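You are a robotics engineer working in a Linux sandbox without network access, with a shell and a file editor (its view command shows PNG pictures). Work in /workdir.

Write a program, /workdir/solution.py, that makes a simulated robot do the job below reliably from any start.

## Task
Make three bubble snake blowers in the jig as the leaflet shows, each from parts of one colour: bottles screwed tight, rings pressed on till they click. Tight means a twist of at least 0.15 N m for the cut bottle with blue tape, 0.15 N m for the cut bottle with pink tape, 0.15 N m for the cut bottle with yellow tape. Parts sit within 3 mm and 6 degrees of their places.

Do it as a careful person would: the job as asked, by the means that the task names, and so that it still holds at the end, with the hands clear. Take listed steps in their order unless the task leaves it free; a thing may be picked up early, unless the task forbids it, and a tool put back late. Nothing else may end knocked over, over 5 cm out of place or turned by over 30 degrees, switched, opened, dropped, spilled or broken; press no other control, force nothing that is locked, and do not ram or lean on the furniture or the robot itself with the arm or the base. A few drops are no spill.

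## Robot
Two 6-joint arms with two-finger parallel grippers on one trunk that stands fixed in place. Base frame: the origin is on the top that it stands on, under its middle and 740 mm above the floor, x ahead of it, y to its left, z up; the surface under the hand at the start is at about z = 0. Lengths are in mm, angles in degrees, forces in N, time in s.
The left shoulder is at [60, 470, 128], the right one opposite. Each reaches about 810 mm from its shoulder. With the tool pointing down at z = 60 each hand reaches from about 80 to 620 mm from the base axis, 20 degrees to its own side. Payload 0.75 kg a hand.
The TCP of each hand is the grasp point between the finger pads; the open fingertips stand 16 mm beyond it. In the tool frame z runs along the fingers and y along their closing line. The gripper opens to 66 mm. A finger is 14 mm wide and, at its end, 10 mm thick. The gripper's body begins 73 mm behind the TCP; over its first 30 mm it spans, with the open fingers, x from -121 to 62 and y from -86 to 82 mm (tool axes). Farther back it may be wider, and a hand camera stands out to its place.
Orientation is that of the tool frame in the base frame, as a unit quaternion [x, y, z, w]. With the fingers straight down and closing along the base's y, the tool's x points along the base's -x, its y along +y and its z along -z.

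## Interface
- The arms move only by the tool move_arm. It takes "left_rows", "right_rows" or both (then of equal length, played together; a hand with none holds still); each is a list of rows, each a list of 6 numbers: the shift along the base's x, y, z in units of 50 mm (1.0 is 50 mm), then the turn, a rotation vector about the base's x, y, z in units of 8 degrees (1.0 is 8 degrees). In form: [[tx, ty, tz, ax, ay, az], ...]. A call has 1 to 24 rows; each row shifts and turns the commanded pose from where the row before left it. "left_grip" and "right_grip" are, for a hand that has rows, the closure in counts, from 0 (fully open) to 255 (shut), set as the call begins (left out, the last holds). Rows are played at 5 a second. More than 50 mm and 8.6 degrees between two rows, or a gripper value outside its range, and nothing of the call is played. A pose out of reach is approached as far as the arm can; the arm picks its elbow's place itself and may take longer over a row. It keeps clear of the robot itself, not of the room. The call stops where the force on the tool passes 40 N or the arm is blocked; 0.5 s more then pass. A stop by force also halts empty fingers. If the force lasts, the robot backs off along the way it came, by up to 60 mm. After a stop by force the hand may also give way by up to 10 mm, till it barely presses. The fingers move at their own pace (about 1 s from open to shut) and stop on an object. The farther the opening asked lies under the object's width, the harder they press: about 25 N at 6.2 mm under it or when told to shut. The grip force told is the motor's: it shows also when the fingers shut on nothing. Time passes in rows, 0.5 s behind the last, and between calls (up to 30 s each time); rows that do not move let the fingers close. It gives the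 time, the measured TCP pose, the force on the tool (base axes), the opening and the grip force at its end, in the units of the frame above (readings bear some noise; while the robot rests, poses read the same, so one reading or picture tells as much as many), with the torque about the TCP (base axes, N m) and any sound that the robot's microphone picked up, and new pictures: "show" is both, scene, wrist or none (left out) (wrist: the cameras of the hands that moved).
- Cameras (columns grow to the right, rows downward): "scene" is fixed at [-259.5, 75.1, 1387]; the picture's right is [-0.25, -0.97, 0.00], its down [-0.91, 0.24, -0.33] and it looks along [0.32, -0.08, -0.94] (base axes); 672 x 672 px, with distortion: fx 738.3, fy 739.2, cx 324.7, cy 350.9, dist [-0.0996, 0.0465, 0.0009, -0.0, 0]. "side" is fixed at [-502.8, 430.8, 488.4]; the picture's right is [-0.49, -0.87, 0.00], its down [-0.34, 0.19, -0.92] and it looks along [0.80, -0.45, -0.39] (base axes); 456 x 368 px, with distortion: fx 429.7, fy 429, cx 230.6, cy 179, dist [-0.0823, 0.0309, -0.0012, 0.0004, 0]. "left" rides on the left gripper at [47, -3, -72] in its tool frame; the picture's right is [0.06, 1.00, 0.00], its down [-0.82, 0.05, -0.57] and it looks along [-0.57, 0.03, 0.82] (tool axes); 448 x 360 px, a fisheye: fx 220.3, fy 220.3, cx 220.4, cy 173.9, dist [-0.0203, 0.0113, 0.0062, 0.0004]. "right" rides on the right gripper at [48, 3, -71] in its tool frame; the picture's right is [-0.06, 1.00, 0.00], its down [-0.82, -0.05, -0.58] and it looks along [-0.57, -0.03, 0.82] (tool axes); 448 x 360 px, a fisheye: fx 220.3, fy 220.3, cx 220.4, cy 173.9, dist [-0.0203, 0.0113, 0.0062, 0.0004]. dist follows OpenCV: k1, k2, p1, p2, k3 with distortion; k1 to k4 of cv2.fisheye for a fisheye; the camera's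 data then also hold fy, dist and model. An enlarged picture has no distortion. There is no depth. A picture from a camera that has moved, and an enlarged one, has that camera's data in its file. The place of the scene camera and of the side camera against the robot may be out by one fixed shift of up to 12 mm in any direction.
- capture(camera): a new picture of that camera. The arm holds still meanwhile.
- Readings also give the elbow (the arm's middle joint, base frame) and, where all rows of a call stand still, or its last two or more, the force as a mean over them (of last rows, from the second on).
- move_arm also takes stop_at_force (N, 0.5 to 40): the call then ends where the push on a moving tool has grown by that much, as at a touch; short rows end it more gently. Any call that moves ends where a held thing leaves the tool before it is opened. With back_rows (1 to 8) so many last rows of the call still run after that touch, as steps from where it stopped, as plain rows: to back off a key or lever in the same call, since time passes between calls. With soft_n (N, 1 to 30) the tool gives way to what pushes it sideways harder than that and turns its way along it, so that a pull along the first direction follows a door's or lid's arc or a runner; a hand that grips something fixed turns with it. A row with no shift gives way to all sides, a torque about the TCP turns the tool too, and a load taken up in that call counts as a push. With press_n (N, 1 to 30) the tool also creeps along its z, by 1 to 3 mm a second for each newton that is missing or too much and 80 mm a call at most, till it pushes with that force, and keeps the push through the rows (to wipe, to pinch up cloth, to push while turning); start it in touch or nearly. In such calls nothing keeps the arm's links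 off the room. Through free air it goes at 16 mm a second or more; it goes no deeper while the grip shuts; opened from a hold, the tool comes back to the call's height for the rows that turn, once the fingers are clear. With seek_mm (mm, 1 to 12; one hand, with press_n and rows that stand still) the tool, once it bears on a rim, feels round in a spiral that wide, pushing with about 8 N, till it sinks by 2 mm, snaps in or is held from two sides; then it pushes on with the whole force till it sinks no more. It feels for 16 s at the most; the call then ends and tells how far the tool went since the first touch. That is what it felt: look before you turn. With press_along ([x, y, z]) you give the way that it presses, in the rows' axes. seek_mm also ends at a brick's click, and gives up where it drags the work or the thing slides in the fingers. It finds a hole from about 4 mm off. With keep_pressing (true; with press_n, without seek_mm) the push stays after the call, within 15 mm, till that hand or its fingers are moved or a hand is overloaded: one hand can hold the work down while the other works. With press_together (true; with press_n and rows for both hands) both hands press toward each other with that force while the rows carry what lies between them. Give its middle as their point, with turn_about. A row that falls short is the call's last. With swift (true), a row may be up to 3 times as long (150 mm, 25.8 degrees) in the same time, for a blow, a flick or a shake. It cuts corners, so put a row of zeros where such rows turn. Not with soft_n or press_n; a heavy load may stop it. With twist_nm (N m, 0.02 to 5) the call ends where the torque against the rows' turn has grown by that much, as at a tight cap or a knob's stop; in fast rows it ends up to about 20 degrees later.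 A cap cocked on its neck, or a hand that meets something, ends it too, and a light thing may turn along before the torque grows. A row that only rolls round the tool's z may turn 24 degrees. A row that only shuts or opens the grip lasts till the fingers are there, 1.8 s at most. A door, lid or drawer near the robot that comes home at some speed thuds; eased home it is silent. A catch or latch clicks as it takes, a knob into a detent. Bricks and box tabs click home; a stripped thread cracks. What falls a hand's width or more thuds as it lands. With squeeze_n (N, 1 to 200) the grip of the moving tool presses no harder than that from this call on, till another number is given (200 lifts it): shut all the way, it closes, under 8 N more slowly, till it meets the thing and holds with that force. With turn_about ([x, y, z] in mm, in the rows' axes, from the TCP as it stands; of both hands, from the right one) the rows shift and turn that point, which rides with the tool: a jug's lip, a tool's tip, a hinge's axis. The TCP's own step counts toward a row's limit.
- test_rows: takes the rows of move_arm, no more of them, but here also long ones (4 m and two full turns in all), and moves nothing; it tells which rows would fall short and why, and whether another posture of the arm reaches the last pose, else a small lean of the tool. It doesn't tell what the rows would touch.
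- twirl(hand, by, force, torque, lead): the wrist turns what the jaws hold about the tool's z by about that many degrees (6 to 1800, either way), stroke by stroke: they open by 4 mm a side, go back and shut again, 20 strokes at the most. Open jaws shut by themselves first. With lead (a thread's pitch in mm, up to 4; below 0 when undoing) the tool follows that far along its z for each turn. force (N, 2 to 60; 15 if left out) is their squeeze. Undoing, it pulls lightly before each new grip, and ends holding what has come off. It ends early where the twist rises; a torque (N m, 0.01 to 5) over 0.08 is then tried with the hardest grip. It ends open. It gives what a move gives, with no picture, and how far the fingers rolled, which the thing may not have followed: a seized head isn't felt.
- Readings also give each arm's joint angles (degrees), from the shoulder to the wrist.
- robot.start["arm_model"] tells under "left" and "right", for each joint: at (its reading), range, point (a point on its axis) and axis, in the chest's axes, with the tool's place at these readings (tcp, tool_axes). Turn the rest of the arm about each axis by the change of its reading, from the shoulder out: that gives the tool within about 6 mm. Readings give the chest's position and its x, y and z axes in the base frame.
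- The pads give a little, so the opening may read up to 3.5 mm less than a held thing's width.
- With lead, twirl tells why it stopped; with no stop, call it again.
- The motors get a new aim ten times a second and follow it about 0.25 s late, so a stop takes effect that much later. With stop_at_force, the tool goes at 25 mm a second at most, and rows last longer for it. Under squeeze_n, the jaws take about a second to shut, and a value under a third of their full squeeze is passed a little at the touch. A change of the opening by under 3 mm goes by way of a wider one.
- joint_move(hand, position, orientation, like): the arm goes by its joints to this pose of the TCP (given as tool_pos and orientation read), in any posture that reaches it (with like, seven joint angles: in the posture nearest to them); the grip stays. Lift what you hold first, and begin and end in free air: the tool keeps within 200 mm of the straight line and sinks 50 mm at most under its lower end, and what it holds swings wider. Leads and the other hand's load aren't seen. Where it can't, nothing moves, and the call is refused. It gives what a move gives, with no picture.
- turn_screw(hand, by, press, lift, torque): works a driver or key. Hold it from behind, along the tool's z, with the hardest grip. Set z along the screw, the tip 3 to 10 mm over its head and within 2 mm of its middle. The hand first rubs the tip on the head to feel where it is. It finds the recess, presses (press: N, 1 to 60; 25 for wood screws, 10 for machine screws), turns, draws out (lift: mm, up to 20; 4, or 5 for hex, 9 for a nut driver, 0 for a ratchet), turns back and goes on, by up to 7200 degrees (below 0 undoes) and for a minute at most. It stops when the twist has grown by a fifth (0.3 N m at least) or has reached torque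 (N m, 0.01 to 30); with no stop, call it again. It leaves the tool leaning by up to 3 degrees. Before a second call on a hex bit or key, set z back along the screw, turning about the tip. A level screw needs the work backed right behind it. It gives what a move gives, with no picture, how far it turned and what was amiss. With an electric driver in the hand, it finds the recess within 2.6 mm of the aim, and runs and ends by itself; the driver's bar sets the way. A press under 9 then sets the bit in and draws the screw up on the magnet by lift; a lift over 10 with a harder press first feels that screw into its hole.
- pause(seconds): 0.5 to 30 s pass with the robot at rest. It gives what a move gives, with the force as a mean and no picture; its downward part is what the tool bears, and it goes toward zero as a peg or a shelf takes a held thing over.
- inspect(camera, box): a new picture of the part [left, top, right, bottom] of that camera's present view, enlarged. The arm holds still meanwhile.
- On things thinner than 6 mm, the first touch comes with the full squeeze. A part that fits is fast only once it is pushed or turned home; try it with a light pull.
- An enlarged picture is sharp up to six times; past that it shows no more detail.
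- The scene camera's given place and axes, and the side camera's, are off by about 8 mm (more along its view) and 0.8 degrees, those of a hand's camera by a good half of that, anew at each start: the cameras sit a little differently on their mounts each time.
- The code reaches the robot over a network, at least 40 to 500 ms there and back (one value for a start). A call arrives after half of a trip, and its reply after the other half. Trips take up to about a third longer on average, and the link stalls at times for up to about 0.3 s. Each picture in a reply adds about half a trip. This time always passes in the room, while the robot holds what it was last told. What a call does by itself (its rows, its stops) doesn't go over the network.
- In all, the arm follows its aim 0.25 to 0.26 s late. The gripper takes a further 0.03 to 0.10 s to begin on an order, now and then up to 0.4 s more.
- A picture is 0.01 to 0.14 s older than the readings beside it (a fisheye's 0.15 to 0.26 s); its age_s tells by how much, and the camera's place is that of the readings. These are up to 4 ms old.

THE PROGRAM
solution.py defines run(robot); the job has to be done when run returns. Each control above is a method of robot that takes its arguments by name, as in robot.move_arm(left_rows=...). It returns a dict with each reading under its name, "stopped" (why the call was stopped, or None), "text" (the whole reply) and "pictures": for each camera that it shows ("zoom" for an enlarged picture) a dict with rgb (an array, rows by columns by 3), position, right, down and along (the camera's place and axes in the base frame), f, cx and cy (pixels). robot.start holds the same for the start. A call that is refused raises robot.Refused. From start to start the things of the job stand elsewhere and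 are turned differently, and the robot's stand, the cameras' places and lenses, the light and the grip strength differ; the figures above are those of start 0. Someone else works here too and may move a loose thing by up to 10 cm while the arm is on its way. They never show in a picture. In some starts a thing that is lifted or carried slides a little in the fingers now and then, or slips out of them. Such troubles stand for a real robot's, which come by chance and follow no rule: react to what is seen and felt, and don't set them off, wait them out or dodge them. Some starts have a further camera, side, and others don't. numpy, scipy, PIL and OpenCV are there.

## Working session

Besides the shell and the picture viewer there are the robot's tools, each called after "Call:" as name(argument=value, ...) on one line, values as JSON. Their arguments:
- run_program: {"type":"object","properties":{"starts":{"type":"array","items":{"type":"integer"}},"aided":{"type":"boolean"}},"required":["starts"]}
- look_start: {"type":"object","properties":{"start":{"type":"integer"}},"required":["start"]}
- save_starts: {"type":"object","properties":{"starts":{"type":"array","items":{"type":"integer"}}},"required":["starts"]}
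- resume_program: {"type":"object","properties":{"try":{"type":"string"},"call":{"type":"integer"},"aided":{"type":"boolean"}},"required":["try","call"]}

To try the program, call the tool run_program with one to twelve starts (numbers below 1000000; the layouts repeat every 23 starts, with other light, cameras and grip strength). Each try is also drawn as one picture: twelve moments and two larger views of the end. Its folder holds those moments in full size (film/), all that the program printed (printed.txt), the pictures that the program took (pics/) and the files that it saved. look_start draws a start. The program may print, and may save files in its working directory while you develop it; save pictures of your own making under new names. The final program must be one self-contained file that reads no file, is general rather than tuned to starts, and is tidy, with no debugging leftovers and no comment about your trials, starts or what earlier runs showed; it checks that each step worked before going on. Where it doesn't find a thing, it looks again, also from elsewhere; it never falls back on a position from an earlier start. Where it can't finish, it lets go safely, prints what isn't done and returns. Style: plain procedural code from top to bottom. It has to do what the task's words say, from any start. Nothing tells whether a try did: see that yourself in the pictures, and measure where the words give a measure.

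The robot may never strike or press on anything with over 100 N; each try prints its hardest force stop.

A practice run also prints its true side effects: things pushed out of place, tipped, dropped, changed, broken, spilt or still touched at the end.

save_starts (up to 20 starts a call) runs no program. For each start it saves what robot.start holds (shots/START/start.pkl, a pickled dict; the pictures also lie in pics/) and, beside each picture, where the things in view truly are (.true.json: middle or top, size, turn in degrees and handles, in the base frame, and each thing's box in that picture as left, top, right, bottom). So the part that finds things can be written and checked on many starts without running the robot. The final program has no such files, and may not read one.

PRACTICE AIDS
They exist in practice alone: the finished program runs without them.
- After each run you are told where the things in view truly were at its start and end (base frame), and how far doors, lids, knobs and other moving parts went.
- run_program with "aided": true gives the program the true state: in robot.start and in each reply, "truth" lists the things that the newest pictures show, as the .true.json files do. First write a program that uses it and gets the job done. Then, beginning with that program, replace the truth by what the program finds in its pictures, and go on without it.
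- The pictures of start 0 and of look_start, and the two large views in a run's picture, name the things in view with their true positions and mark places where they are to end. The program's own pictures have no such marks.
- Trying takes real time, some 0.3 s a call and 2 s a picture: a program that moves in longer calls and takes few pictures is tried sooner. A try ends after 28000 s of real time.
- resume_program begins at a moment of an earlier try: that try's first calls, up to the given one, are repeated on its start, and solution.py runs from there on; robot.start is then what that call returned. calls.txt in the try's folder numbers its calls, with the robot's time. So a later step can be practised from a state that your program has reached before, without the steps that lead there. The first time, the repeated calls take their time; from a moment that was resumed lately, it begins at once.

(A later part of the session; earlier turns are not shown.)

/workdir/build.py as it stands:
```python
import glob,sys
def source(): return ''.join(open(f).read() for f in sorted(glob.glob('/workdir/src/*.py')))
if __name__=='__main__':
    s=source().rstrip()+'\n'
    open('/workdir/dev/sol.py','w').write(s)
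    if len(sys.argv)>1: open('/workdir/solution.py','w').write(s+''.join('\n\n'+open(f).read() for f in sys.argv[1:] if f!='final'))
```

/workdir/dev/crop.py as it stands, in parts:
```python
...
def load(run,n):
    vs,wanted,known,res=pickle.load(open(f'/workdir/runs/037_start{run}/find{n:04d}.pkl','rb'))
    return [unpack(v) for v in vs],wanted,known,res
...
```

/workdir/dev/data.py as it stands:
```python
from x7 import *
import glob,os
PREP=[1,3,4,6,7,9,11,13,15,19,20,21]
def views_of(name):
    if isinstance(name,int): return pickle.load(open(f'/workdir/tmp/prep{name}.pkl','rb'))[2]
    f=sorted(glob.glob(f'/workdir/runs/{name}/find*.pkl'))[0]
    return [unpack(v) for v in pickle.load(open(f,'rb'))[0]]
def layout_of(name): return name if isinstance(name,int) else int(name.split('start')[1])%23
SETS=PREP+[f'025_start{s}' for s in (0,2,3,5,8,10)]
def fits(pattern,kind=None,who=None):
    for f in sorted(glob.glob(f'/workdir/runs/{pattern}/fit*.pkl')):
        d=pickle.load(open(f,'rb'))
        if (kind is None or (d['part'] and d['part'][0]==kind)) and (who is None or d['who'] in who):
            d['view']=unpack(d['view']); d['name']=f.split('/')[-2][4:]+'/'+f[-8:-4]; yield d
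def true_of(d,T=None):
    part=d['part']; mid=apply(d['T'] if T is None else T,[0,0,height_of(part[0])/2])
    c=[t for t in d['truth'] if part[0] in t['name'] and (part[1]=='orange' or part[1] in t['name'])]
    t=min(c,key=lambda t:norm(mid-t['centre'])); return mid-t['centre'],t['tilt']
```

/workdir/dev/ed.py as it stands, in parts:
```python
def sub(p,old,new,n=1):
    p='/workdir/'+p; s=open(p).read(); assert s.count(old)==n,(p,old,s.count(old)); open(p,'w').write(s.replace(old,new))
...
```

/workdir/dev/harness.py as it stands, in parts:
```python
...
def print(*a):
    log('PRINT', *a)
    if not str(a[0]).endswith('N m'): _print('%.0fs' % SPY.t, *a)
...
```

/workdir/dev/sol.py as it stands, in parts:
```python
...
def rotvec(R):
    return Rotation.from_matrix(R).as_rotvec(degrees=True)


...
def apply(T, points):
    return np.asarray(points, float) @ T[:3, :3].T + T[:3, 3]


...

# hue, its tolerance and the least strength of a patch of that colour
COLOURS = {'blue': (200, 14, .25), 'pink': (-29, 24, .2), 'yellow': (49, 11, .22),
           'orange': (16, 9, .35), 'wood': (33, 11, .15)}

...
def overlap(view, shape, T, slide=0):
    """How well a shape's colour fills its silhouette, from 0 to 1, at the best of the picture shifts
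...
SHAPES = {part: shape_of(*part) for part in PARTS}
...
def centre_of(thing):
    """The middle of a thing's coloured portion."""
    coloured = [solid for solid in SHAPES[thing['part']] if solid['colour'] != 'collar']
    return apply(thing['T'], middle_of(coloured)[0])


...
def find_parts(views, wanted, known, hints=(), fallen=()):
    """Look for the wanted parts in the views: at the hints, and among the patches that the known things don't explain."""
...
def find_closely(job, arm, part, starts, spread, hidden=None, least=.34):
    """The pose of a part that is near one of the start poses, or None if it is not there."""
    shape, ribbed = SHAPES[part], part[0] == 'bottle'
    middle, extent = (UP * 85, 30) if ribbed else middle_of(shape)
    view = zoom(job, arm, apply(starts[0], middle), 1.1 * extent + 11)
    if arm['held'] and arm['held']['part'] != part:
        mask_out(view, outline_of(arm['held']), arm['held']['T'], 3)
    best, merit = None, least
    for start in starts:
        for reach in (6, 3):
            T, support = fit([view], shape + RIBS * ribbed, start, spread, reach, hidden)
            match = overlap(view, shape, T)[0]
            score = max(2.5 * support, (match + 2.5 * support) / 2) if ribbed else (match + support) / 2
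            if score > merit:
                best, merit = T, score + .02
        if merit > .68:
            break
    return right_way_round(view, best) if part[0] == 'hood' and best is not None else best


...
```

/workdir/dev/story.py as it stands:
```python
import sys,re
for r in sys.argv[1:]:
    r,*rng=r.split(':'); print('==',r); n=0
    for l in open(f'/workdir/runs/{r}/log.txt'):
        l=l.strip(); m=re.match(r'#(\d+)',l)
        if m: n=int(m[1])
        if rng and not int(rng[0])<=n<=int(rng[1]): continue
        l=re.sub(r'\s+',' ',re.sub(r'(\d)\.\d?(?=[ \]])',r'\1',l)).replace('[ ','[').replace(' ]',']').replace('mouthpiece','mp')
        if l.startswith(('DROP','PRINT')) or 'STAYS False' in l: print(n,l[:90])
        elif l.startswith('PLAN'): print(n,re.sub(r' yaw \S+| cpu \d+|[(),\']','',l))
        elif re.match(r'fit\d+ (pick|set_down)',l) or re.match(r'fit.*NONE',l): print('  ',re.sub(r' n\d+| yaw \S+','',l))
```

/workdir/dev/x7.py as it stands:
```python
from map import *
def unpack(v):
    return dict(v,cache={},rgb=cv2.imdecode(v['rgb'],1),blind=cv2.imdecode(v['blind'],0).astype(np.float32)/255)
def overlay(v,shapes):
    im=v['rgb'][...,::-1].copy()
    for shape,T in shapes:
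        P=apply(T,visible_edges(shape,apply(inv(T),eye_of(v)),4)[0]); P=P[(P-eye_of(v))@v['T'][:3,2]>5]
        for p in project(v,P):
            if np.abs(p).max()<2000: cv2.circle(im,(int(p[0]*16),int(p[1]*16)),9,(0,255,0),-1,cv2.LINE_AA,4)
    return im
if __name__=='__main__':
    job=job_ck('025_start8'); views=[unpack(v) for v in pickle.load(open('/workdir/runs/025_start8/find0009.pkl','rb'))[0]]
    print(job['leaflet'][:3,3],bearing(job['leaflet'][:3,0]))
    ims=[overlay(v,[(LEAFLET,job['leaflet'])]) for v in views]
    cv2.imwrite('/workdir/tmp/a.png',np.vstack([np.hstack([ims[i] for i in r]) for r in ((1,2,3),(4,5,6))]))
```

```bash
cd /workdir && rm -rf tmp/src_ctx6 && cp -r src tmp/src_ctx6 && grep -n "COLOURS" src/*.py && cat dev/ed.py && cat dev/both.sh
```

```text
src/c_vision.py:4:COLOURS = {'blue': (200, 14, .25), 'pink': (-29, 24, .2), 'yellow': (49, 11, .22),
src/c_vision.py:29:            hue = COLOURS[colour.split()[1]][0]
src/c_vision.py:33:            hue, tolerance, _ = COLOURS[colour]
src/c_vision.py:87:    least = COLOURS[colour.split()[-1]][2]
src/d_map.py:51:    mask = ((likeness(view, colour) > COLOURS[colour][2]) & (view['blind'] < .3)).astype(np.uint8)
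def sub(p,old,new,n=1):
    p='/workdir/'+p; s=open(p).read(); assert s.count(old)==n,(p,old,s.count(old)); open(p,'w').write(s.replace(old,new))
def between(p,a,b,new):
    p='/workdir/'+p; s=open(p).read(); i=s.index(a); j=s.index(b,i) if b else len(s); open(p,'w').write(s[:i]+new+s[j:])
cd /workdir; python3 build.py; cd dev; export OMP_NUM_THREADS=1
python3 $1 0 $2 > /workdir/tmp/o0.txt 2>&1 & python3 $1 1 $2 > /workdir/tmp/o1.txt 2>&1; wait; cat /workdir/tmp/o0.txt /workdir/tmp/o1.txt | sed 's/np.float64//g; s/array//g'
```

```bash
cd /workdir/dev && cat > e1.py <<'E'
from ed import *
sub('src/c_vision.py',"""# hue, its tolerance and the least strength of a patch of that colour
COLOURS = {'blue': (200, 14, .25), 'pink': (-29, 24, .2), 'yellow': (49, 11, .22),
           'orange': (16, 9, .35), 'wood': (33, 11, .15)}""","""# hue, its tolerance, the least strength of a patch of that colour, and how far the hue drifts in the shade
COLOURS = {'blue': (200, 14, .25, 0), 'pink': (-29, 24, .2, -22), 'yellow': (49, 11, .22, 6),
           'orange': (16, 9, .35, 0), 'wood': (33, 11, .15, 0)}""")
sub('src/c_vision.py',"""            hue, tolerance, _ = COLOURS[colour]
            tolerance = tolerance + 10 * ((v > .97) & (s > .3))  # overexposure shifts the hue
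""","""            hue, tolerance, _, drift = COLOURS[colour]
            drift = drift / 2 * np.clip((.65 - v) / .15, 0, 1) * np.clip((s - .25) / .1, 0, 1)
            hue, tolerance = hue + drift, tolerance + np.abs(drift) + 10 * ((v > .97) & (s > .3))  # overexposure shifts it too
""")
sub('src/i_skills.py',"""            if score > merit:
                best, merit = T, score + .02
""","""            score -= .03 * max(0, norm(apply(T, middle) - apply(start, middle)) - 9)
            if score > merit:
                best, merit = T, score + .02
""")
E
python3 e1.py; cat > t34.py <<'E'
# regression of find_closely: ctx6 vs new
from data import *
import types,collections
old=types.ModuleType('o'); exec(''.join(open(f).read() for f in sorted(glob.glob('/workdir/tmp/src_ctx6/*.py'))),old.__dict__)
import sol as new
R=collections.defaultdict(list)
for i,d in enumerate(fits(sys.argv[2],who=('pick','measure_in_hand','set_down'))):
    if i%2!=int(sys.argv[1]) or not d['part'] or d['part'][0] in ('bottle','valve') or d['part'][1]=='blue': continue
    r=[]
    for m in (old,new):
        v=dict(d['view'],cache={}); m.zoom=lambda *a: v
        T=m.find_closely(None,dict(held=None),d['part'],d['starts'],d['spread'])
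        r.append((T,0 if T is None else m.overlap(v,m.SHAPES[d['part']],T)[0]))
    if r[0][0] is None or r[1][0] is None:
        print(d['name'],d['who'],d['part'],[x[0] is not None for x in r]); continue
    x=(r[1][1]-r[0][1],norm(centre_of(dict(d,T=r[0][0]))-centre_of(dict(d,T=r[1][0]))),norm(rotvec(r[0][0][:3,:3]@r[1][0][:3,:3].T)))
    R[d['part'][0]].append(x)
    if x[1]>1.2: print(d['name'],d['who'],d['part'],np.round(x,2),[(T-d['prior'])[:3,3].round(1) for T,_ in r])
for k,a in R.items(): a=np.array(a); print(k,len(a),'dmatch %.3f %.3f'%(a[:,0].mean(),a[:,0].min()),'move %.2f %.2f'%(a[:,1].mean(),a[:,1].max()),'turn %.2f %.2f'%(a[:,2].mean(),a[:,2].max()))
E
time bash both.sh t34.py '039*'
```

```text
start302/0680 measure_in_hand ('ring', 'pink') [ 0.  19.8  4.1] [([  7.6,  10. , -11.5]), ([-0.4, -1.6,  1.9])]
start302/0754 measure_in_hand ('ring', 'pink') [0.  5.7 4.3] [([-3. , -2. ,  1.9]), ([-5. , -6.6,  3.4])]
start307/0109 pick ('mouthpiece', 'yellow') [False, False]
mouthpiece 20 dmatch 0.016 -0.001 move 0.03 0.23 turn 0.07 0.42
hood 16 dmatch 0.021 -0.002 move 0.05 0.25 turn 0.48 4.09
ring 20 dmatch 0.050 -0.002 move 1.37 19.84 turn 0.74 4.33
start302/0663 pick ('ring', 'pink') [-0.   1.4  1.9] [([0.1, 0.4, 0. ]), ([-0.7,  0.4,  1.1])]
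start302/0737 measure_in_hand ('ring', 'pink') [0.  3.3 3.5] [([-0. , -4.9, -4.6]), ([-1.8, -5.8, -1.9])]
start302/0770 measure_in_hand ('ring', 'pink') [True, False]
mouthpiece 22 dmatch 0.018 -0.001 move 0.04 0.40 turn 0.11 1.18
hood 16 dmatch 0.013 -0.001 move 0.04 0.25 turn 0.23 0.62
ring 20 dmatch 0.051 -0.023 move 0.27 3.32 turn 0.57 3.52
real	3m17.810s
user	6m14.805s
sys	0m3.090s
```

```bash
cd /workdir/dev && cat > t35.py <<'E'
# regression of find_parts on saved surveys
from data import *
import sol as new
names=[f.split('/')[-1] for f in sorted(glob.glob('/workdir/runs/'+sys.argv[2]))]
for i,name in enumerate(names):
    if i%2!=int(sys.argv[1]): continue
    fs=sorted(glob.glob(f'/workdir/runs/{name}/find*.pkl'))
    if not fs: continue
    views,wanted,known,r0=pickle.load(open(fs[0],'rb'))
    r=new.find_parts([unpack(v) for v in views],wanted,known)
    d=[min([norm(centre_of(t)-centre_of(u)) for u in r if u['part']==t['part']],default=99) for t in r0]
    print(name,len(r0),len(r),'max move %.1f'%max(d),'merit %.2f -> %.2f'%(min(t['merit'] for t in r0),min(t['merit'] for t in r)),flush=True)
E
time bash both.sh t35.py '039_*'; cd /workdir; python3 build.py dev/harness.py; ls RESUME INJECT 2>&1
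```

```text
039_start300 15 15 max move 0.5 merit 1.04 -> 1.03
039_start302 14 14 max move 0.1 merit 1.12 -> 1.14
039_start304 15 15 max move 0.3 merit 1.05 -> 1.06
039_start306 15 15 max move 0.2 merit 0.97 -> 1.00
039_start301 15 15 max move 0.4 merit 1.17 -> 1.17
039_start303 15 15 max move 0.2 merit 1.01 -> 1.00
039_start305 15 15 max move 0.2 merit 1.03 -> 1.03
039_start307 15 15 max move 0.4 merit 0.97 -> 0.99
ls: cannot access 'RESUME': No such file or directory
INJECT
real	3m29.369s
user	6m2.283s
sys	0m3.040s
```

Call:
run_program(starts=[308,309,310,311,312,313,314,315])

```text
start 308: the program ran to its end; ended at 1336 s after 717 calls; force stops 0; side effects: none; picture: runs/040_start308/film.png
truly, at the start (base frame, mm): blue mouthpiece middle [176.0, -41.0, 22.0], turned 162.0 degrees; one-way valve middle [363.0, -167.0, 13.0], turned 175.0 degrees; blue terry hood middle [107.0, -292.0, 11.0], turned 130.0 degrees; pink mouthpiece middle [92.0, 16.0, 22.0], turned 19.0 degrees; one-way valve middle [583.0, 151.0, 13.0], turned 65.0 degrees; pink terry hood middle [221.0, -157.0, 11.0], turned 93.0 degrees; yellow mouthpiece middle [196.0, 293.0, 22.0], turned 179.0 degrees; one-way valve middle [249.0, 110.0, 13.0], turned 106.0 degrees; yellow terry hood middle [450.0, -251.0, 11.0], turned 81.0 degrees; cut bottle with blue tape middle [461.0, -6.0, 58.0], turned -7.0 degrees; blue clamp ring middle [191.0, -447.0, 7.0], turned -101.0 degrees; cut bottle with pink tape middle [366.0, -39.0, 58.0], turned 147.0 degrees; pink clamp ring middle [327.0, -370.0, 7.0], turned -112.0 degrees; cut bottle with yellow tape middle [518.0, 122.0, 24.0], turned -85.0 degrees; yellow clamp ring middle [127.0, -200.0, 7.0], turned 103.0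 degrees; peg board middle [391.0, 184.0, 17.0], turned -82.0 degrees
truly, at the end (base frame, mm): blue mouthpiece middle [305.0, 5.0, 35.0], turned 149.0 degrees; one-way valve middle [306.0, -205.0, 56.0], turned -137.0 degrees; blue terry hood middle [306.0, 5.0, 152.0], turned -134.0 degrees; pink mouthpiece middle [305.0, -100.0, 35.0], turned -32.0 degrees; one-way valve middle [305.0, -101.0, 56.0], turned 69.0 degrees; pink terry hood middle [305.0, -101.0, 152.0], turned -10.0 degrees; yellow mouthpiece middle [305.0, -205.0, 35.0], turned 148.0 degrees; one-way valve middle [304.0, 5.0, 56.0], turned 117.0 degrees; yellow terry hood middle [305.0, -205.0, 152.0], turned 87.0 degrees; cut bottle with blue tape middle [305.0, 5.0, 103.0], turned 170.0 degrees; blue clamp ring middle [305.0, 5.0, 158.0], turned 54.0 degrees; cut bottle with pink tape middle [305.0, -100.0, 103.0], turned -42.0 degrees; pink clamp ring middle [305.0, -100.0, 158.0], turned -75.0 degrees; cut bottle with yellow tape middle [305.0, -205.0, 103.0], turned 126.0 degrees; yellow clamp ring middle [305.0, -205.0, 158.0], turned 78.0 degrees; peg board middle [391.0, 184.0, 17.0], turned -82.0 degrees
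136s the pink mouthpiece is not where it was
1336s All three blowers are assembled.

start 309: the program ran to its end; ended at 1405 s after 672 calls; force stops 0; side effects: none; picture: runs/040_start309/film.png
truly, at the start (base frame, mm): blue mouthpiece middle [-2.0, 131.0, 22.0], turned 40.0 degrees; one-way valve middle [485.0, 96.0, 13.0], turned 164.0 degrees; blue terry hood middle [136.0, -145.0, 11.0], turned 75.0 degrees; pink mouthpiece middle [154.0, 305.0, 22.0], turned 85.0 degrees; one-way valve middle [240.0, 36.0, 13.0], turned -130.0 degrees; pink terry hood middle [143.0, 101.0, 11.0], turned -54.0 degrees; yellow mouthpiece middle [218.0, 462.0, 22.0], turned -83.0 degrees; one-way valve middle [509.0, 285.0, 13.0], turned -28.0 degrees; yellow terry hood middle [89.0, -233.0, 11.0], turned 131.0 degrees; cut bottle with blue tape middle [395.0, 87.0, 58.0], turned -132.0 degrees; blue clamp ring middle [246.0, -450.0, 7.0], turned 143.0 degrees; cut bottle with pink tape middle [367.0, 465.0, 58.0], turned 56.0 degrees; pink clamp ring middle [373.0, -357.0, 7.0], turned -124.0 degrees; cut bottle with yellow tape middle [232.0, 288.0, 58.0], turned -11.0 degrees; yellow clamp ring middle [440.0, -198.0, 7.0], turned 107.0 degrees; peg board middle [415.0, 290.0, 17.0], turned -90.0 degrees
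truly, at the end (base frame, mm): blue mouthpiece middle [305.0, 105.0, 35.0], turned 88.0 degrees; one-way valve middle [305.0, 1.0, 56.0], turned -149.0 degrees; blue terry hood middle [306.0, 105.0, 152.0], turned 100.0 degrees; pink mouthpiece middle [305.0, 0.0, 35.0], turned -32.0 degrees; one-way valve middle [305.0, -106.0, 56.0], turned -79.0 degrees; pink terry hood middle [305.0, 0.0, 152.0], turned -28.0 degrees; yellow mouthpiece middle [305.0, -105.0, 35.0], turned 88.0 degrees; one-way valve middle [304.0, 106.0, 56.0], turned -70.0 degrees; yellow terry hood middle [305.0, -105.0, 152.0], turned 111.0 degrees; cut bottle with blue tape middle [305.0, 105.0, 103.0], turned -25.0 degrees; blue clamp ring middle [305.0, 105.0, 158.0], turned 49.0 degrees; cut bottle with pink tape middle [305.0, 0.0, 103.0], turned 112.0 degrees; pink clamp ring middle [305.0, 0.0, 158.0], turned -85.0 degrees; cut bottle with yellow tape middle [305.0, -105.0, 103.0], turned 58.0 degrees; yellow clamp ring middle [305.0, -105.0, 158.0], turned 125.0 degrees; peg board middle [415.0, 290.0, 17.0], turned -90.0 degrees
905s the pink bottle is not where it was
1405s All three blowers are assembled.

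start 310: the program ran to its end; ended at 1409 s after 779 calls; force stops 0; side effects: none; picture: runs/040_start310/film.png
truly, at the start (base frame, mm): blue mouthpiece middle [299.0, 318.0, 22.0], turned -163.0 degrees; one-way valve middle [374.0, 23.0, 13.0], turned 13.0 degrees; blue terry hood middle [185.0, -189.0, 11.0], turned -139.0 degrees; pink mouthpiece middle [225.0, 495.0, 22.0], turned 76.0 degrees; one-way valve middle [443.0, 16.0, 13.0], turned -27.0 degrees; pink terry hood middle [145.0, -2.0, 11.0], turned -8.0 degrees; yellow mouthpiece middle [245.0, 407.0, 22.0], turned -137.0 degrees; one-way valve middle [245.0, 103.0, 13.0], turned 103.0 degrees; yellow terry hood middle [234.0, -418.0, 11.0], turned -129.0 degrees; cut bottle with blue tape middle [269.0, -41.0, 70.0], turned -77.0 degrees; blue clamp ring middle [45.0, -281.0, 7.0], turned -169.0 degrees; cut bottle with pink tape middle [438.0, -58.0, 58.0], turned 16.0 degrees; pink clamp ring middle [407.0, -257.0, 7.0], turned 36.0 degrees; cut bottle with yellow tape middle [469.0, 346.0, 72.0], turned -55.0 degrees; yellow clamp ring middle [325.0, -426.0, 7.0], turned -90.0 degrees; peg board middle [440.0, 319.0, 17.0], turned -112.0 degrees
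truly, at the end (base frame, mm): blue mouthpiece middle [305.0, 105.0, 35.0], turned 147.0 degrees; one-way valve middle [305.0, -106.0, 56.0], turned 80.0 degrees; blue terry hood middle [305.0, 105.0, 152.0], turned -110.0 degrees; pink mouthpiece middle [305.0, 0.0, 35.0], turned -152.0 degrees; one-way valve middle [304.0, 0.0, 56.0], turned -84.0 degrees; pink terry hood middle [305.0, -1.0, 152.0], turned -35.0 degrees; yellow mouthpiece middle [305.0, -105.0, 35.0], turned 149.0 degrees; one-way valve middle [304.0, 105.0, 56.0], turned 48.0 degrees; yellow terry hood middle [382.0, -34.0, 11.0], turned 55.0 degrees; cut bottle with blue tape middle [305.0, 105.0, 103.0], turned -148.0 degrees; blue clamp ring middle [45.0, -281.0, 7.0], turned -169.0 degrees; cut bottle with pink tape middle [305.0, 0.0, 103.0], turned -171.0 degrees; pink clamp ring middle [407.0, -257.0, 7.0], turned 36.0 degrees; cut bottle with yellow tape middle [305.0, -105.0, 103.0], turned -43.0 degrees; yellow clamp ring middle [408.0, -409.0, 7.0], turned -76.0 degrees; peg board middle [440.0, 319.0, 17.0], turned -112.0 degrees
1229s the place for the yellow ring is not to be seen
1280s the place for the yellow ring is not to be seen
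1329s the place for the yellow ring is not to be seen
1384s the place for the yellow ring is not to be seen
1409s Not done: blue ring, pink ring, yellow ring

start 311: the program ran to its end; ended at 1348 s after 741 calls; force stops 0; side effects: none; picture: runs/040_start311/film.png
truly, at the start (base frame, mm): blue mouthpiece middle [237.0, 436.0, 22.0], turned -7.0 degrees; one-way valve middle [13.0, 299.0, 13.0], turned -39.0 degrees; blue terry hood middle [17.0, -188.0, 11.0], turned -172.0 degrees; pink mouthpiece middle [287.0, 194.0, 22.0], turned 175.0 degrees; one-way valve middle [385.0, 109.0, 13.0], turned -67.0 degrees; pink terry hood middle [162.0, -160.0, 11.0], turned -174.0 degrees; yellow mouthpiece middle [91.0, 36.0, 22.0], turned -91.0 degrees; one-way valve middle [89.0, 213.0, 13.0], turned -60.0 degrees; yellow terry hood middle [296.0, -399.0, 11.0], turned 50.0 degrees; cut bottle with blue tape middle [458.0, 452.0, 58.0], turned 153.0 degrees; blue clamp ring middle [274.0, -240.0, 7.0], turned -55.0 degrees; cut bottle with pink tape middle [438.0, 33.0, 58.0], turned 146.0 degrees; pink clamp ring middle [299.0, -525.0, 7.0], turned -156.0 degrees; cut bottle with yellow tape middle [488.0, 270.0, 58.0], turned 32.0 degrees; yellow clamp ring middle [414.0, -163.0, 7.0], turned -150.0 degrees; peg board middle [415.0, 290.0, 17.0], turned -90.0 degrees
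truly, at the end (base frame, mm): blue mouthpiece middle [305.0, 105.0, 35.0], turned 29.0 degrees; one-way valve middle [305.0, -106.0, 56.0], turned -107.0 degrees; blue terry hood middle [305.0, 105.0, 152.0], turned -110.0 degrees; pink mouthpiece middle [305.0, 0.0, 35.0], turned 148.0 degrees; one-way valve middle [304.0, 106.0, 56.0], turned -69.0 degrees; pink terry hood middle [305.0, 0.0, 152.0], turned 157.0 degrees; yellow mouthpiece middle [305.0, -105.0, 35.0], turned -32.0 degrees; one-way valve middle [304.0, 0.0, 56.0], turned -58.0 degrees; yellow terry hood middle [305.0, -105.0, 152.0], turned 91.0 degrees; cut bottle with blue tape middle [305.0, 105.0, 103.0], turned -141.0 degrees; blue clamp ring middle [305.0, 105.0, 158.0], turned -134.0 degrees; cut bottle with pink tape middle [305.0, 0.0, 103.0], turned -129.0 degrees; pink clamp ring middle [305.0, 0.0, 158.0], turned -112.0 degrees; cut bottle with yellow tape middle [305.0, -105.0, 103.0], turned 67.0 degrees; yellow clamp ring middle [305.0, -105.0, 158.0], turned -133.0 degrees; peg board middle [415.0, 290.0, 17.0], turned -90.0 degrees
1348s All three blowers are assembled.

start 312: the program ran to its end; ended at 1499 s after 700 calls; force stops 0; side effects: none; picture: runs/040_start312/film.png
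truly, at the start (base frame, mm): blue mouthpiece middle [517.0, 365.0, 22.0], turned 102.0 degrees; one-way valve middle [240.0, 90.0, 13.0], turned -169.0 degrees; blue terry hood middle [388.0, -321.0, 11.0], turned -57.0 degrees; pink mouthpiece middle [137.0, 312.0, 22.0], turned -30.0 degrees; one-way valve middle [98.0, -91.0, 13.0], turned 96.0 degrees; pink terry hood middle [211.0, -113.0, 11.0], turned 50.0 degrees; yellow mouthpiece middle [536.0, 207.0, 22.0], turned 161.0 degrees; one-way valve middle [395.0, 368.0, 13.0], turned 11.0 degrees; yellow terry hood middle [248.0, -590.0, 11.0], turned 39.0 degrees; cut bottle with blue tape middle [340.0, -153.0, 70.0], turned -90.0 degrees; blue clamp ring middle [367.0, -547.0, 7.0], turned 93.0 degrees; cut bottle with pink tape middle [446.0, 31.0, 24.0], turned -90.0 degrees; pink clamp ring middle [149.0, -261.0, 7.0], turned -53.0 degrees; cut bottle with yellow tape middle [147.0, 209.0, 58.0], turned -140.0 degrees; yellow clamp ring middle [258.0, -356.0, 7.0], turned -174.0 degrees; peg board middle [415.0, 190.0, 17.0], turned -90.0 degrees
truly, at the end (base frame, mm): blue mouthpiece middle [305.0, 5.0, 35.0], turned 28.0 degrees; one-way valve middle [305.0, -206.0, 56.0], turned 173.0 degrees; blue terry hood middle [305.0, 5.0, 152.0], turned -19.0 degrees; pink mouthpiece middle [305.0, -100.0, 35.0], turned 28.0 degrees; one-way valve middle [306.0, -100.0, 56.0], turned 132.0 degrees; pink terry hood middle [305.0, -100.0, 152.0], turned -38.0 degrees; yellow mouthpiece middle [305.0, -206.0, 35.0], turned -150.0 degrees; one-way valve middle [305.0, 5.0, 56.0], turned -28.0 degrees; yellow terry hood middle [305.0, -206.0, 152.0], turned 127.0 degrees; cut bottle with blue tape middle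 [305.0, 5.0, 103.0], turned 57.0 degrees; blue clamp ring middle [305.0, 5.0, 158.0], turned 176.0 degrees; cut bottle with pink tape middle [305.0, -100.0, 103.0], turned -147.0 degrees; pink clamp ring middle [305.0, -100.0, 158.0], turned -67.0 degrees; cut bottle with yellow tape middle [305.0, -206.0, 103.0], turned -121.0 degrees; yellow clamp ring middle [305.0, -206.0, 158.0], turned -163.0 degrees; peg board middle [415.0, 190.0, 17.0], turned -90.0 degrees
1499s All three blowers are assembled.

start 313: the program ran to its end; ended at 1306 s after 606 calls; force stops 0; side effects: none; picture: runs/040_start313/film.png
truly, at the start (base frame, mm): blue mouthpiece middle [406.0, 489.0, 22.0], turned -75.0 degrees; one-way valve middle [249.0, 236.0, 13.0], turned -89.0 degrees; blue terry hood middle [121.0, -175.0, 11.0], turned -108.0 degrees; pink mouthpiece middle [451.0, 100.0, 22.0], turned -68.0 degrees; one-way valve middle [288.0, 293.0, 13.0], turned -134.0 degrees; pink terry hood middle [505.0, -233.0, 11.0], turned -103.0 degrees; yellow mouthpiece middle [157.0, 310.0, 22.0], turned 163.0 degrees; one-way valve middle [236.0, 496.0, 13.0], turned 119.0 degrees; yellow terry hood middle [207.0, -294.0, 11.0], turned 25.0 degrees; cut bottle with blue tape middle [210.0, -20.0, 58.0], turned -101.0 degrees; blue clamp ring middle [431.0, -8.0, 7.0], turned 157.0 degrees; cut bottle with pink tape middle [201.0, 128.0, 58.0], turned 175.0 degrees; pink clamp ring middle [334.0, -459.0, 7.0], turned -19.0 degrees; cut bottle with yellow tape middle [410.0, 263.0, 72.0], turned 27.0 degrees; yellow clamp ring middle [221.0, -145.0, 7.0], turned 134.0 degrees; peg board middle [415.0, 290.0, 17.0], turned -90.0 degrees
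truly, at the end (base frame, mm): blue mouthpiece middle [305.0, 105.0, 35.0], turned -152.0 degrees; one-way valve middle [305.0, 106.0, 56.0], turned -82.0 degrees; blue terry hood middle [305.0, 105.0, 152.0], turned -87.0 degrees; pink mouthpiece middle [305.0, 0.0, 35.0], turned -91.0 degrees; one-way valve middle [304.0, 0.0, 56.0], turned -171.0 degrees; pink terry hood middle [306.0, 0.0, 152.0], turned -66.0 degrees; yellow mouthpiece middle [305.0, -105.0, 35.0], turned -92.0 degrees; one-way valve middle [305.0, -105.0, 56.0], turned 148.0 degrees; yellow terry hood middle [306.0, -105.0, 152.0], turned 22.0 degrees; cut bottle with blue tape middle [305.0, 105.0, 103.0], turned 60.0 degrees; blue clamp ring middle [305.0, 105.0, 158.0], turned 140.0 degrees; cut bottle with pink tape middle [305.0, 0.0, 103.0], turned -59.0 degrees; pink clamp ring middle [305.0, 0.0, 158.0], turned 38.0 degrees; cut bottle with yellow tape middle [305.0, -105.0, 103.0], turned 40.0 degrees; yellow clamp ring middle [305.0, -105.0, 158.0], turned -156.0 degrees; peg board middle [415.0, 290.0, 17.0], turned -90.0 degrees
1306s All three blowers are assembled.

start 314: the program ran to its end; ended at 1266 s after 519 calls; force stops 0; side effects: none; picture: runs/040_start314/film.png
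truly, at the start (base frame, mm): blue mouthpiece middle [445.0, 68.0, 22.0], turned 33.0 degrees; one-way valve middle [461.0, 472.0, 13.0], turned 155.0 degrees; blue terry hood middle [254.0, -346.0, 11.0], turned 161.0 degrees; pink mouthpiece middle [236.0, 364.0, 22.0], turned -146.0 degrees; one-way valve middle [292.0, 490.0, 13.0], turned 32.0 degrees; pink terry hood middle [216.0, -125.0, 11.0], turned -14.0 degrees; yellow mouthpiece middle [44.0, 309.0, 22.0], turned -91.0 degrees; one-way valve middle [534.0, 368.0, 13.0], turned -42.0 degrees; yellow terry hood middle [173.0, -247.0, 11.0], turned 103.0 degrees; cut bottle with blue tape middle [325.0, 43.0, 70.0], turned 69.0 degrees; blue clamp ring middle [330.0, -543.0, 7.0], turned -155.0 degrees; cut bottle with pink tape middle [334.0, 391.0, 58.0], turned -93.0 degrees; pink clamp ring middle [539.0, -419.0, 7.0], turned 169.0 degrees; cut bottle with yellow tape middle [260.0, 294.0, 24.0], turned 93.0 degrees; yellow clamp ring middle [318.0, -239.0, 7.0], turned -14.0 degrees; peg board middle [415.0, 290.0, 17.0], turned -90.0 degrees
truly, at the end (base frame, mm): blue mouthpiece middle [305.0, 105.0, 35.0], turned -33.0 degrees; one-way valve middle [304.0, 106.0, 56.0], turned 105.0 degrees; blue terry hood middle [254.0, -346.0, 11.0], turned 161.0 degrees; pink mouthpiece middle [305.0, 0.0, 35.0], turned 89.0 degrees; one-way valve middle [304.0, 0.0, 56.0], turned -15.0 degrees; pink terry hood middle [216.0, -125.0, 11.0], turned -14.0 degrees; yellow mouthpiece middle [305.0, -105.0, 35.0], turned 150.0 degrees; one-way valve middle [305.0, -105.0, 56.0], turned -118.0 degrees; yellow terry hood middle [173.0, -247.0, 11.0], turned 103.0 degrees; cut bottle with blue tape middle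 [305.0, 105.0, 103.0], turned -172.0 degrees; blue clamp ring middle [330.0, -543.0, 7.0], turned -155.0 degrees; cut bottle with pink tape middle [305.0, 0.0, 103.0], turned -13.0 degrees; pink clamp ring middle [539.0, -419.0, 7.0], turned 169.0 degrees; cut bottle with yellow tape middle [305.0, -105.0, 103.0], turned -85.0 degrees; yellow clamp ring middle [318.0, -239.0, 7.0], turned -14.0 degrees; peg board middle [415.0, 290.0, 17.0], turned -90.0 degrees
722s stopped in row 18 (left hand): the held thing left the tool; the commanded pose is now the measured one
897s no way to fit a bottle
1006s no way to fit a bottle
1136s no way to fit a bottle
1266s no way to fit a bottle
1266s Not done: pink bottle, blue hood, pink hood, yellow hood, blue ring, pink ring, yellow ring

start 315: the program ran to its end; ended at 1378 s after 668 calls; force stops 0; side effects: none; picture: runs/040_start315/film.png
truly, at the start (base frame, mm): blue mouthpiece middle [202.0, 269.0, 22.0], turned -14.0 degrees; one-way valve middle [180.0, 106.0, 13.0], turned 136.0 degrees; blue terry hood middle [147.0, -149.0, 11.0], turned 34.0 degrees; pink mouthpiece middle [163.0, -4.0, 22.0], turned -125.0 degrees; one-way valve middle [125.0, 262.0, 13.0], turned -82.0 degrees; pink terry hood middle [14.0, -115.0, 11.0], turned -163.0 degrees; yellow mouthpiece middle [376.0, -111.0, 22.0], turned -63.0 degrees; one-way valve middle [454.0, 239.0, 13.0], turned 63.0 degrees; yellow terry hood middle [449.0, -400.0, 11.0], turned -57.0 degrees; cut bottle with blue tape middle [290.0, 348.0, 58.0], turned 170.0 degrees; blue clamp ring middle [334.0, -371.0, 7.0], turned 120.0 degrees; cut bottle with pink tape middle [342.0, 86.0, 58.0], turned 1.0 degrees; pink clamp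 ring middle [228.0, -496.0, 7.0], turned 169.0 degrees; cut bottle with yellow tape middle [219.0, 181.0, 58.0], turned 71.0 degrees; yellow clamp ring middle [229.0, -291.0, 7.0], turned 167.0 degrees; peg board middle [365.0, 240.0, 17.0], turned -90.0 degrees
truly, at the end (base frame, mm): blue mouthpiece middle [255.0, 55.0, 35.0], turned -32.0 degrees; one-way valve middle [254.0, -156.0, 56.0], turned 129.0 degrees; blue terry hood middle [254.0, 55.0, 152.0], turned 47.0 degrees; pink mouthpiece middle [255.0, -50.0, 35.0], turned -151.0 degrees; one-way valve middle [255.0, 56.0, 56.0], turned -82.0 degrees; pink terry hood middle [254.0, -51.0, 152.0], turned -155.0 degrees; yellow mouthpiece middle [255.0, -155.0, 35.0], turned -32.0 degrees; one-way valve middle [255.0, -50.0, 56.0], turned 25.0 degrees; yellow terry hood middle [255.0, -155.0, 152.0], turned -1.0 degrees; cut bottle with blue tape middle [255.0, 55.0, 103.0], turned -93.0 degrees; blue clamp ring middle [255.0, 55.0, 158.0], turned 177.0 degrees; cut bottle with pink tape middle [255.0, -50.0, 103.0], turned 45.0 degrees; pink clamp ring middle [255.0, -50.0, 158.0], turned -42.0 degrees; cut bottle with yellow tape middle [255.0, -155.0, 103.0], turned 118.0 degrees; yellow clamp ring middle [255.0, -155.0, 158.0], turned -174.0 degrees; peg board middle [365.0, 240.0, 17.0], turned -90.0 degrees
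431s the blue bottle is not where it was
1378s All three blowers are assembled.
```

```bash
cd /workdir && python3 dev/story.py 040_start310 | tail -42 | cut -c1-230
```

```text
409 PRINT pink bottle: turned by 762 degrees, to a twist of 0.33 N m
411 PLAN bottle yellow at [467 343 10] lean [0 0] cost 7 left tilt 15 socket None -> [120 -105 0] lean [0 0]
   fit0416 pick bottle-yellow ok sup 0.23 match 0.60 moved [0 0 1] [-0 -0 1] -> [467 344 12] lean [-0 0]
   fit0444 set_down bottle-yellow ok sup 0.25 match 0.51 moved [-2 4 0] [0 0 0] -> [117 -100 0] lean [0 -0]
444 PLAN bottle yellow at [117 -100 0] lean [0 0] cost 2 right tilt 0 socket yellow -> [302 -104 44] lean [0 0]
   fit0451 pick bottle-yellow ok sup 0.28 match 0.26 moved [-2 3 -0] [-0 0 0] -> [115 -97 -0] lean [0 0]
505 PRINT yellow bottle: turned by 768 degrees, to a twist of 0.35 N m
507 PLAN hood yellow at [229 -414 1] lean [0 0] cost 2 right tilt 15 socket yellow -> [302 -104 140] lean [0 0]
   fit0512 pick hood-yellow ok sup 0.49 match 0.96 moved [0 0 -1] [-0 -0 -1] -> [230 -414 0] lean [-0 0]
539 PLAN hood pink at [143 -1 0] lean [0 0] cost 2 right tilt 15 socket pink -> [302 0 140] lean [0 0]
   fit0544 pick hood-pink ok sup 0.34 match 0.95 moved [-1 2 -0] [0 -0 0] -> [141 1 -0] lean [-0 -0]
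572 PLAN hood blue at [182 -188 0] lean [0 0] cost 5 left tilt 30 socket blue -> [303 105 139] lean [0 0]
   fit0580 pick hood-blue ok sup 0.38 match 0.97 moved [3 -3 0] [-0 0 -0] -> [185 -191 0] lean [0 0]
607 PLAN ring yellow at [320 -423 2] lean [0 0] cost 2 right tilt 0 socket yellow -> [302 -104 151] lean [0 0]
   fit0614 pick ring-yellow ok sup 0.45 match 0.87 moved [1 0 -2] [-0 0 1] -> [321 -422 -0] lean [0 0]
   fit0641 sight_seat hood-yellow NONE sup 0.02 match 0.18 moved [-0 -4 -0] [-0 -0 0] -> [301 -108 139] lean [0 0]
   fit0644 sight_seat hood-yellow NONE sup 0.04 match 0.04 moved [-2 -5 0] [0 -0 -0] -> [300 -110 140] lean [0 0]
   fit0647 sight_seat hood-yellow NONE sup 0.06 match 0.07 moved [2 -2 -2] [0 -0 -0] -> [305 -106 137] lean [0 0]
647 PRINT the place for the yellow ring is not to be seen
   fit0662 set_down ring-yellow ok sup 0.60 match 0.90 moved [0 -1 -0] [-2 -0 -0] -> [150 -2 -0] lean [-0 2]
662 PLAN ring yellow at [150 -2 -0] lean [0 0] cost 2 right tilt 0 socket yellow -> [302 -104 151] lean [0 0]
   fit0667 pick ring-yellow ok sup 0.43 match 0.87 moved [-0 0 -0] [-0 0 -0] -> [150 -2 -0] lean [0 0]
   fit0678 sight_seat hood-yellow NONE sup 0.07 match 0.13 moved [5 3 0] [0 -0 0] -> [307 -101 140] lean [0 0]
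   fit0681 sight_seat hood-yellow NONE sup 0.05 match 0.09 moved [6 -0 -0] [0 -0 0] -> [308 -104 139] lean [0 0]
   fit0684 sight_seat hood-yellow NONE sup 0.18 match 0.16 moved [-4 3 -3] [0 0 -0] -> [298 -100 137] lean [0 -0]
684 PRINT the place for the yellow ring is not to be seen
   fit0699 set_down ring-yellow ok sup 0.47 match 0.89 moved [-0 -0 -0] [-0 0 0] -> [134 -75 -0] lean [0 0]
699 PLAN ring yellow at [134 -75 -0] lean [0 0] cost 2 right tilt 0 socket yellow -> [302 -104 151] lean [0 0]
   fit0703 pick ring-yellow ok sup 0.43 match 0.90 moved [0 0 -0] [-0 0 -0] -> [134 -75 -0] lean [0 0]
   fit0714 sight_seat hood-yellow NONE sup 0.05 match 0.05 moved [5 -4 0] [0 -0 0] -> [308 -108 141] lean [0 0]
   fit0717 sight_seat hood-yellow NONE sup 0.02 match 0.04 moved [4 -1 0] [-0 0 0] -> [307 -105 141] lean [0 0]
   fit0720 sight_seat hood-yellow NONE sup 0.04 match 0.07 moved [5 -3 -0] [0 -0 0] -> [308 -107 139] lean [0 0]
720 PRINT the place for the yellow ring is not to be seen
   fit0739 set_down ring-yellow ok sup 0.47 match 0.89 moved [-0 -0 -0] [-1 0 -0] -> [150 -136 -0] lean [0 1]
739 PLAN ring yellow at [150 -136 -0] lean [0 0] cost 2 right tilt 0 socket yellow -> [302 -104 151] lean [0 0]
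   fit0743 pick ring-yellow ok sup 0.43 match 0.90 moved [-0 0 -0] [-0 0 -1] -> [150 -136 -0] lean [0 0]
   fit0754 sight_seat hood-yellow NONE sup 0.04 match 0.09 moved [2 7 -0] [-0 0 0] -> [305 -96 140] lean [0 0]
   fit0758 sight_seat hood-yellow NONE sup 0.10 match 0.17 moved [4 -2 -0] [0 0 -0] -> [306 -106 140] lean [0 0]
   fit0762 sight_seat hood-yellow NONE sup 0.06 match 0.08 moved [0 1 -0] [-0 -0 0] -> [302 -103 139] lean [0 0]
762 PRINT the place for the yellow ring is not to be seen
   fit0777 set_down ring-yellow ok sup 0.46 match 0.89 moved [-1 -0 0] [-0 0 -0] -> [404 -405 0] lean [0 0]
779 PRINT Not done: blue ring, pink ring, yellow ring
```

```bash
cd /workdir && grep -n "left the tool" runs/040_start314/log.txt | cut -c1-200; L=$(grep -n "left the tool" runs/040_start314/log.txt | head -1 | cut -d: -f1); sed -n "$((L-42)),$((L+22))p" runs/040_start314/log.txt | cut -c1-250
```

```text
542:#370 722s turn<screw  left_rows=18 twist_nm=0.2 press_n=4  | [281.8  -2.3 129.1] F[-5 10 -4] Tq[-0.17, -0.19, -0.01] w19.0 g1 STOP stopped in row 18 (left hand): the held thing left the tool; the 
543:PRINT stopped in row 18 (left hand): the held thing left the tool; the commanded pose is now the measured one
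    turn left 279 twist -0.02 off [ -0.2   1.  106.3]
#345 664s settle<wind_back  left_rows=1  | [302.5   1.8 157.1] F[  8 -13   3] Tq[0.1, 0.15, -0.02] w62.0 g0  
#346 665s settle<wind_back  left_rows=1  | [303.6   0.2 155.2] F[-4 10 -2] Tq[0.05, 0.0, -0.03] w62.0 g0  
    settle miss [ 1.3 -0.2  1.2] [-0.2 -0.2  0.4]
#347 666s set_fingers<take_hold  left_rows=1 squeeze_n=10 left_grip=255  | [303.9  -0.4 154.4] F[-2  4  1] Tq[0.06, 0.0, -0.03] w45.4 g9  
#348 671s turn<screw  left_rows=20 twist_nm=0.2 press_n=4  | [306.2  -4.9 153. ] F[-5 10  7] Tq[-0.09, -0.02, 0.06] w45.4 g8  
    turn left 180 twist 0.06 off [ 1.1 -0.9 97. ]
#349 677s turn<screw  left_rows=20 twist_nm=0.2 press_n=4  | [299.3  -7.8 147.9] F[  5 -10  11] Tq[0.16, 0.18, 0.05] w44.6 g9  
    turn left 81 twist 0.06 off [-0.3 -2.1 91.9]
#350 681s turn<screw  left_rows=17 twist_nm=0.2 press_n=4  | [298.6  -3.2 147.2] F[  5 -10  10] Tq[0.02, 0.04, 0.05] w45.2 g9  
    turn left -0 twist 0.05 off [ 0.3 -1.6 91.3]
#351 682s set_fingers<open_wide  left_rows=1 squeeze_n=200 left_grip=15  | [298.   -1.7 144. ] F[ 3 -5  3] Tq[0.11, 0.14, 0.03] w61.8 g0  
#352 683s wind_back<screw  left_rows=3  | [298.6  -2.5 164.1] F[ 0 -1 -4] Tq[-0.18, -0.06, 0.04] w61.8 g0  
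#353 689s turn<wind_back  left_rows=24  | [303.9  -4.1 159.1] F[ 3 -4  3] Tq[0.12, 0.12, 0.02] w61.8 g0  
#354 692s turn<wind_back  left_rows=16  | [303.5   1.9 163.9] F[  7 -12   2] Tq[0.1, 0.0, -0.01] w61.8 g0  
    turn left 279 twist -0.01 off [  0.9   1.4 108. ]
#355 694s settle<wind_back  left_rows=2  | [302.3   0.4 156. ] F[  8 -14   2] Tq[0.14, 0.13, -0.02] w61.8 g0  
#356 694s settle<wind_back  left_rows=1  | [301.8   1.6 150.1] F[-3  6  0] Tq[-0.15, 0.0, -0.01] w61.8 g0  
#357 695s settle<wind_back  left_rows=2  | [301.9   1.7 162.6] F[-6 10 -3] Tq[-0.09, -0.13, 0.0] w61.8 g0  
#358 696s settle<wind_back  left_rows=1  | [301.2   0.7 155.8] F[  8 -14   2] Tq[0.18, -0.01, 0.0] w61.8 g0  
    settle miss [-1.1  0.3  1.9] [ 0.2  0.2 -0.2]
#359 698s set_fingers<take_hold  left_rows=1 squeeze_n=10 left_grip=255  | [301.    0.7 156.2] F[ 5 -8  1] Tq[-0.08, -0.11, 0.02] w46.0 g9  
#360 702s turn<screw  left_rows=20 twist_nm=0.2 press_n=4  | [305.8  -4.7 152.1] F[-5 11  7] Tq[-0.03, -0.13, 0.04] w45.3 g10  
    turn left 179 twist 0.03 off [ 0.7 -0.6 96.2]
#361 708s turn<screw  left_rows=20 twist_nm=0.2 press_n=4  | [300.6  -7.6 147.8] F[-4  9  0] Tq[-0.26, -0.18, 0.03] w47.1 g12 STOP stopped in row 18 (left hand): the torque grew by the amount asked; the commanded pose is now the measured one 
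    turn left 98 twist 0.02 off [ 0.1 -1.6 91.7]
#362 710s turn<tighten  left_rows=2 press_n=4  | [300.8  -7.8 145.9] F[-4  7  5] Tq[-0.06, 0.01, 0.11] w47.7 g10  
    turn left 97 twist 0.11 off [ 0.3 -1.8 89.9]
#363 711s turn<tighten  left_rows=2 press_n=4  | [301.1  -7.7 145. ] F[ 4 -8 13] Tq[0.22, 0.13, 0.16] w47.7 g10  
    turn left 96 twist 0.17 off [ 0.6 -1.7 89. ]
#364 712s turn<tighten  left_rows=2 press_n=4  | [301.1  -6.8 144.7] F[-4  8  1] Tq[-0.18, 0.07, 0.23] w47.7 g10  
    turn left 95 twist 0.23 off [ 0.7 -0.8 88.7]
#365 713s turn<tighten  left_rows=2 press_n=4  | [300.9  -4.3 144.9] F[  8 -14   7] Tq[0.06, -0.08, 0.11] w47.5 g9  
    turn left 92 twist 0.11 off [ 0.8  1.7 88.9]
#366 714s turn<tighten  left_rows=2 press_n=4  | [301.6  -4.  144.4] F[-4 10  2] Tq[-0.08, -0.29, 0.17] w47.2 g9  
    turn left 90 twist 0.16 off [ 1.5  2.  88.5]
#367 715s turn<tighten  left_rows=2 press_n=4  | [300.9  -6.5 143.5] F[ 4 -6  8] Tq[0.23, 0.09, -0.02] w47.1 g9  
    turn left 88 twist -0.02 off [ 0.9 -0.6 87.5]
#368 716s turn<tighten  left_rows=2 press_n=4  | [300.8  -4.7 143. ] F[  9 -16   6] Tq[0.02, -0.29, 0.17] w47.1 g8  
    turn left 86 twist 0.16 off [ 0.9  1.2 87. ]
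#369 717s turn<tighten  left_rows=2 press_n=4  | [300.9  -4.6 142.8] F[-3  8  3] Tq[-0.15, -0.34, 0.31] w47.1 g8  
    turn left 85 twist 0.30 off [ 1.   1.3 86.9]
#370 722s turn<screw  left_rows=18 twist_nm=0.2 press_n=4  | [281.8  -2.3 129.1] F[-5 10 -4] Tq[-0.17, -0.19, -0.01] w19.0 g1 STOP stopped in row 18 (left hand): the held thing left the tool; the commanded pose is now the measured one 
PRINT stopped in row 18 (left hand): the held thing left the tool; the commanded pose is now the measured one
#371 723s let_go<look_after  left_rows=1  | [279.8  -3.4 129. ] F[-2 -2  0] Tq[0.08, -0.03, 0.05] w8.1 g1  
#372 724s set_fingers<let_go  left_rows=1 squeeze_n=200 left_grip=23  | [284.4  -1.4 129.4] F[-4  8 -2] Tq[-0.15, -0.08, 0.03] w59.4 g0  
#373 726s lift<let_go  left_rows=6  | [286.4  -3.7 167.7] F[-5 11 -4] Tq[-0.18, 0.0, -0.04] w59.4 g0  
#374 727s zoom<find_closely  left_rows=1  | [286.5  -3.8 167.8] F[-6 12 -4] Tq[-0.2, -0.05, -0.01] w59.4 g0  
#375 727s zoom<find_closely inspect camera=left   
    fit0375 stays_at bottle-pink ok n2 sup 0.33 match 0.12 moved [ 0.3 -0.7  0.6] [ 0.2 -0.  -0.3] -> [299.3   0.   44.6] lean [ 0.1 -0.3] yaw 96.4 
    STAYS True pink bottle
CHECKPOINT call 375
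    PLAN ('bottle', 'yellow') at [315.9 297.1  26.6] lean [-57.2  -2.9] yaw 145.6 cost 15.9 left tilt 18 socket None -> [150.   0.   0.] lean [0. 0.] yaw 60.0 cpu 222
#376 737s set_fingers<pick  left_rows=1 squeeze_n=200 left_grip=0  | [287.2  -4.4 167.6] F[-2  3 -1] Tq[0.03, 0.03, 0.01] w65.4 g0  
#377 743s travel<pick  left_rows=23  | [215.6 290.7  88.2] F[ 2 -4  0] Tq[0.05, 0.04, 0.05] w65.4 g0  
#378 744s travel<pick  left_rows=3  | [214.2 289.5  77.8] F[ 2 -1  3] Tq[0.15, 0.1, 0.1] w65.4 g0  
    travel miss [0.5 0.4 4.3]
#379 745s zoom<find_closely  left_rows=1  | [213.9 290.1  76.9] F[1 1 2] Tq[-0.05, -0.04, -0.06] w65.4 g0  
#380 745s zoom<find_closely inspect camera=left   
    fit0380 pick bottle-yellow ok n2 sup 0.20 match 0.90 moved [-1.1 -0.5 -3.1] [0.2 1.1 0.1] -> [314.8 296.6  23.5] lean [-57.2  -3. ] yaw 134.3 
#381 747s settle<pick  left_rows=2  | [212.3 289.4  64.1] F[-1  1  1] Tq[-0.04, -0.07, -0.03] w65.4 g0  
#382 747s settle<pick  left_rows=1  | [211.1 290.1  59.7] F[0 0 3] Tq[0.06, 0.07, 0.01] w65.4 g0  
    settle miss [-1.6  1.7 -0.4] [0.2 0.2 0.2]
#383 749s settle<pick  left_rows=4  | [211.5 290.3  35.3] F[0 0 3] Tq[0.13, 0.08, 0.04] w65.4 g0  
#384 750s settle<pick  left_rows=1  | [211.4 291.1  29.4] F[ 1 -1  3] Tq[0.15, 0.06, 0.05] w65.4 g0  
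```

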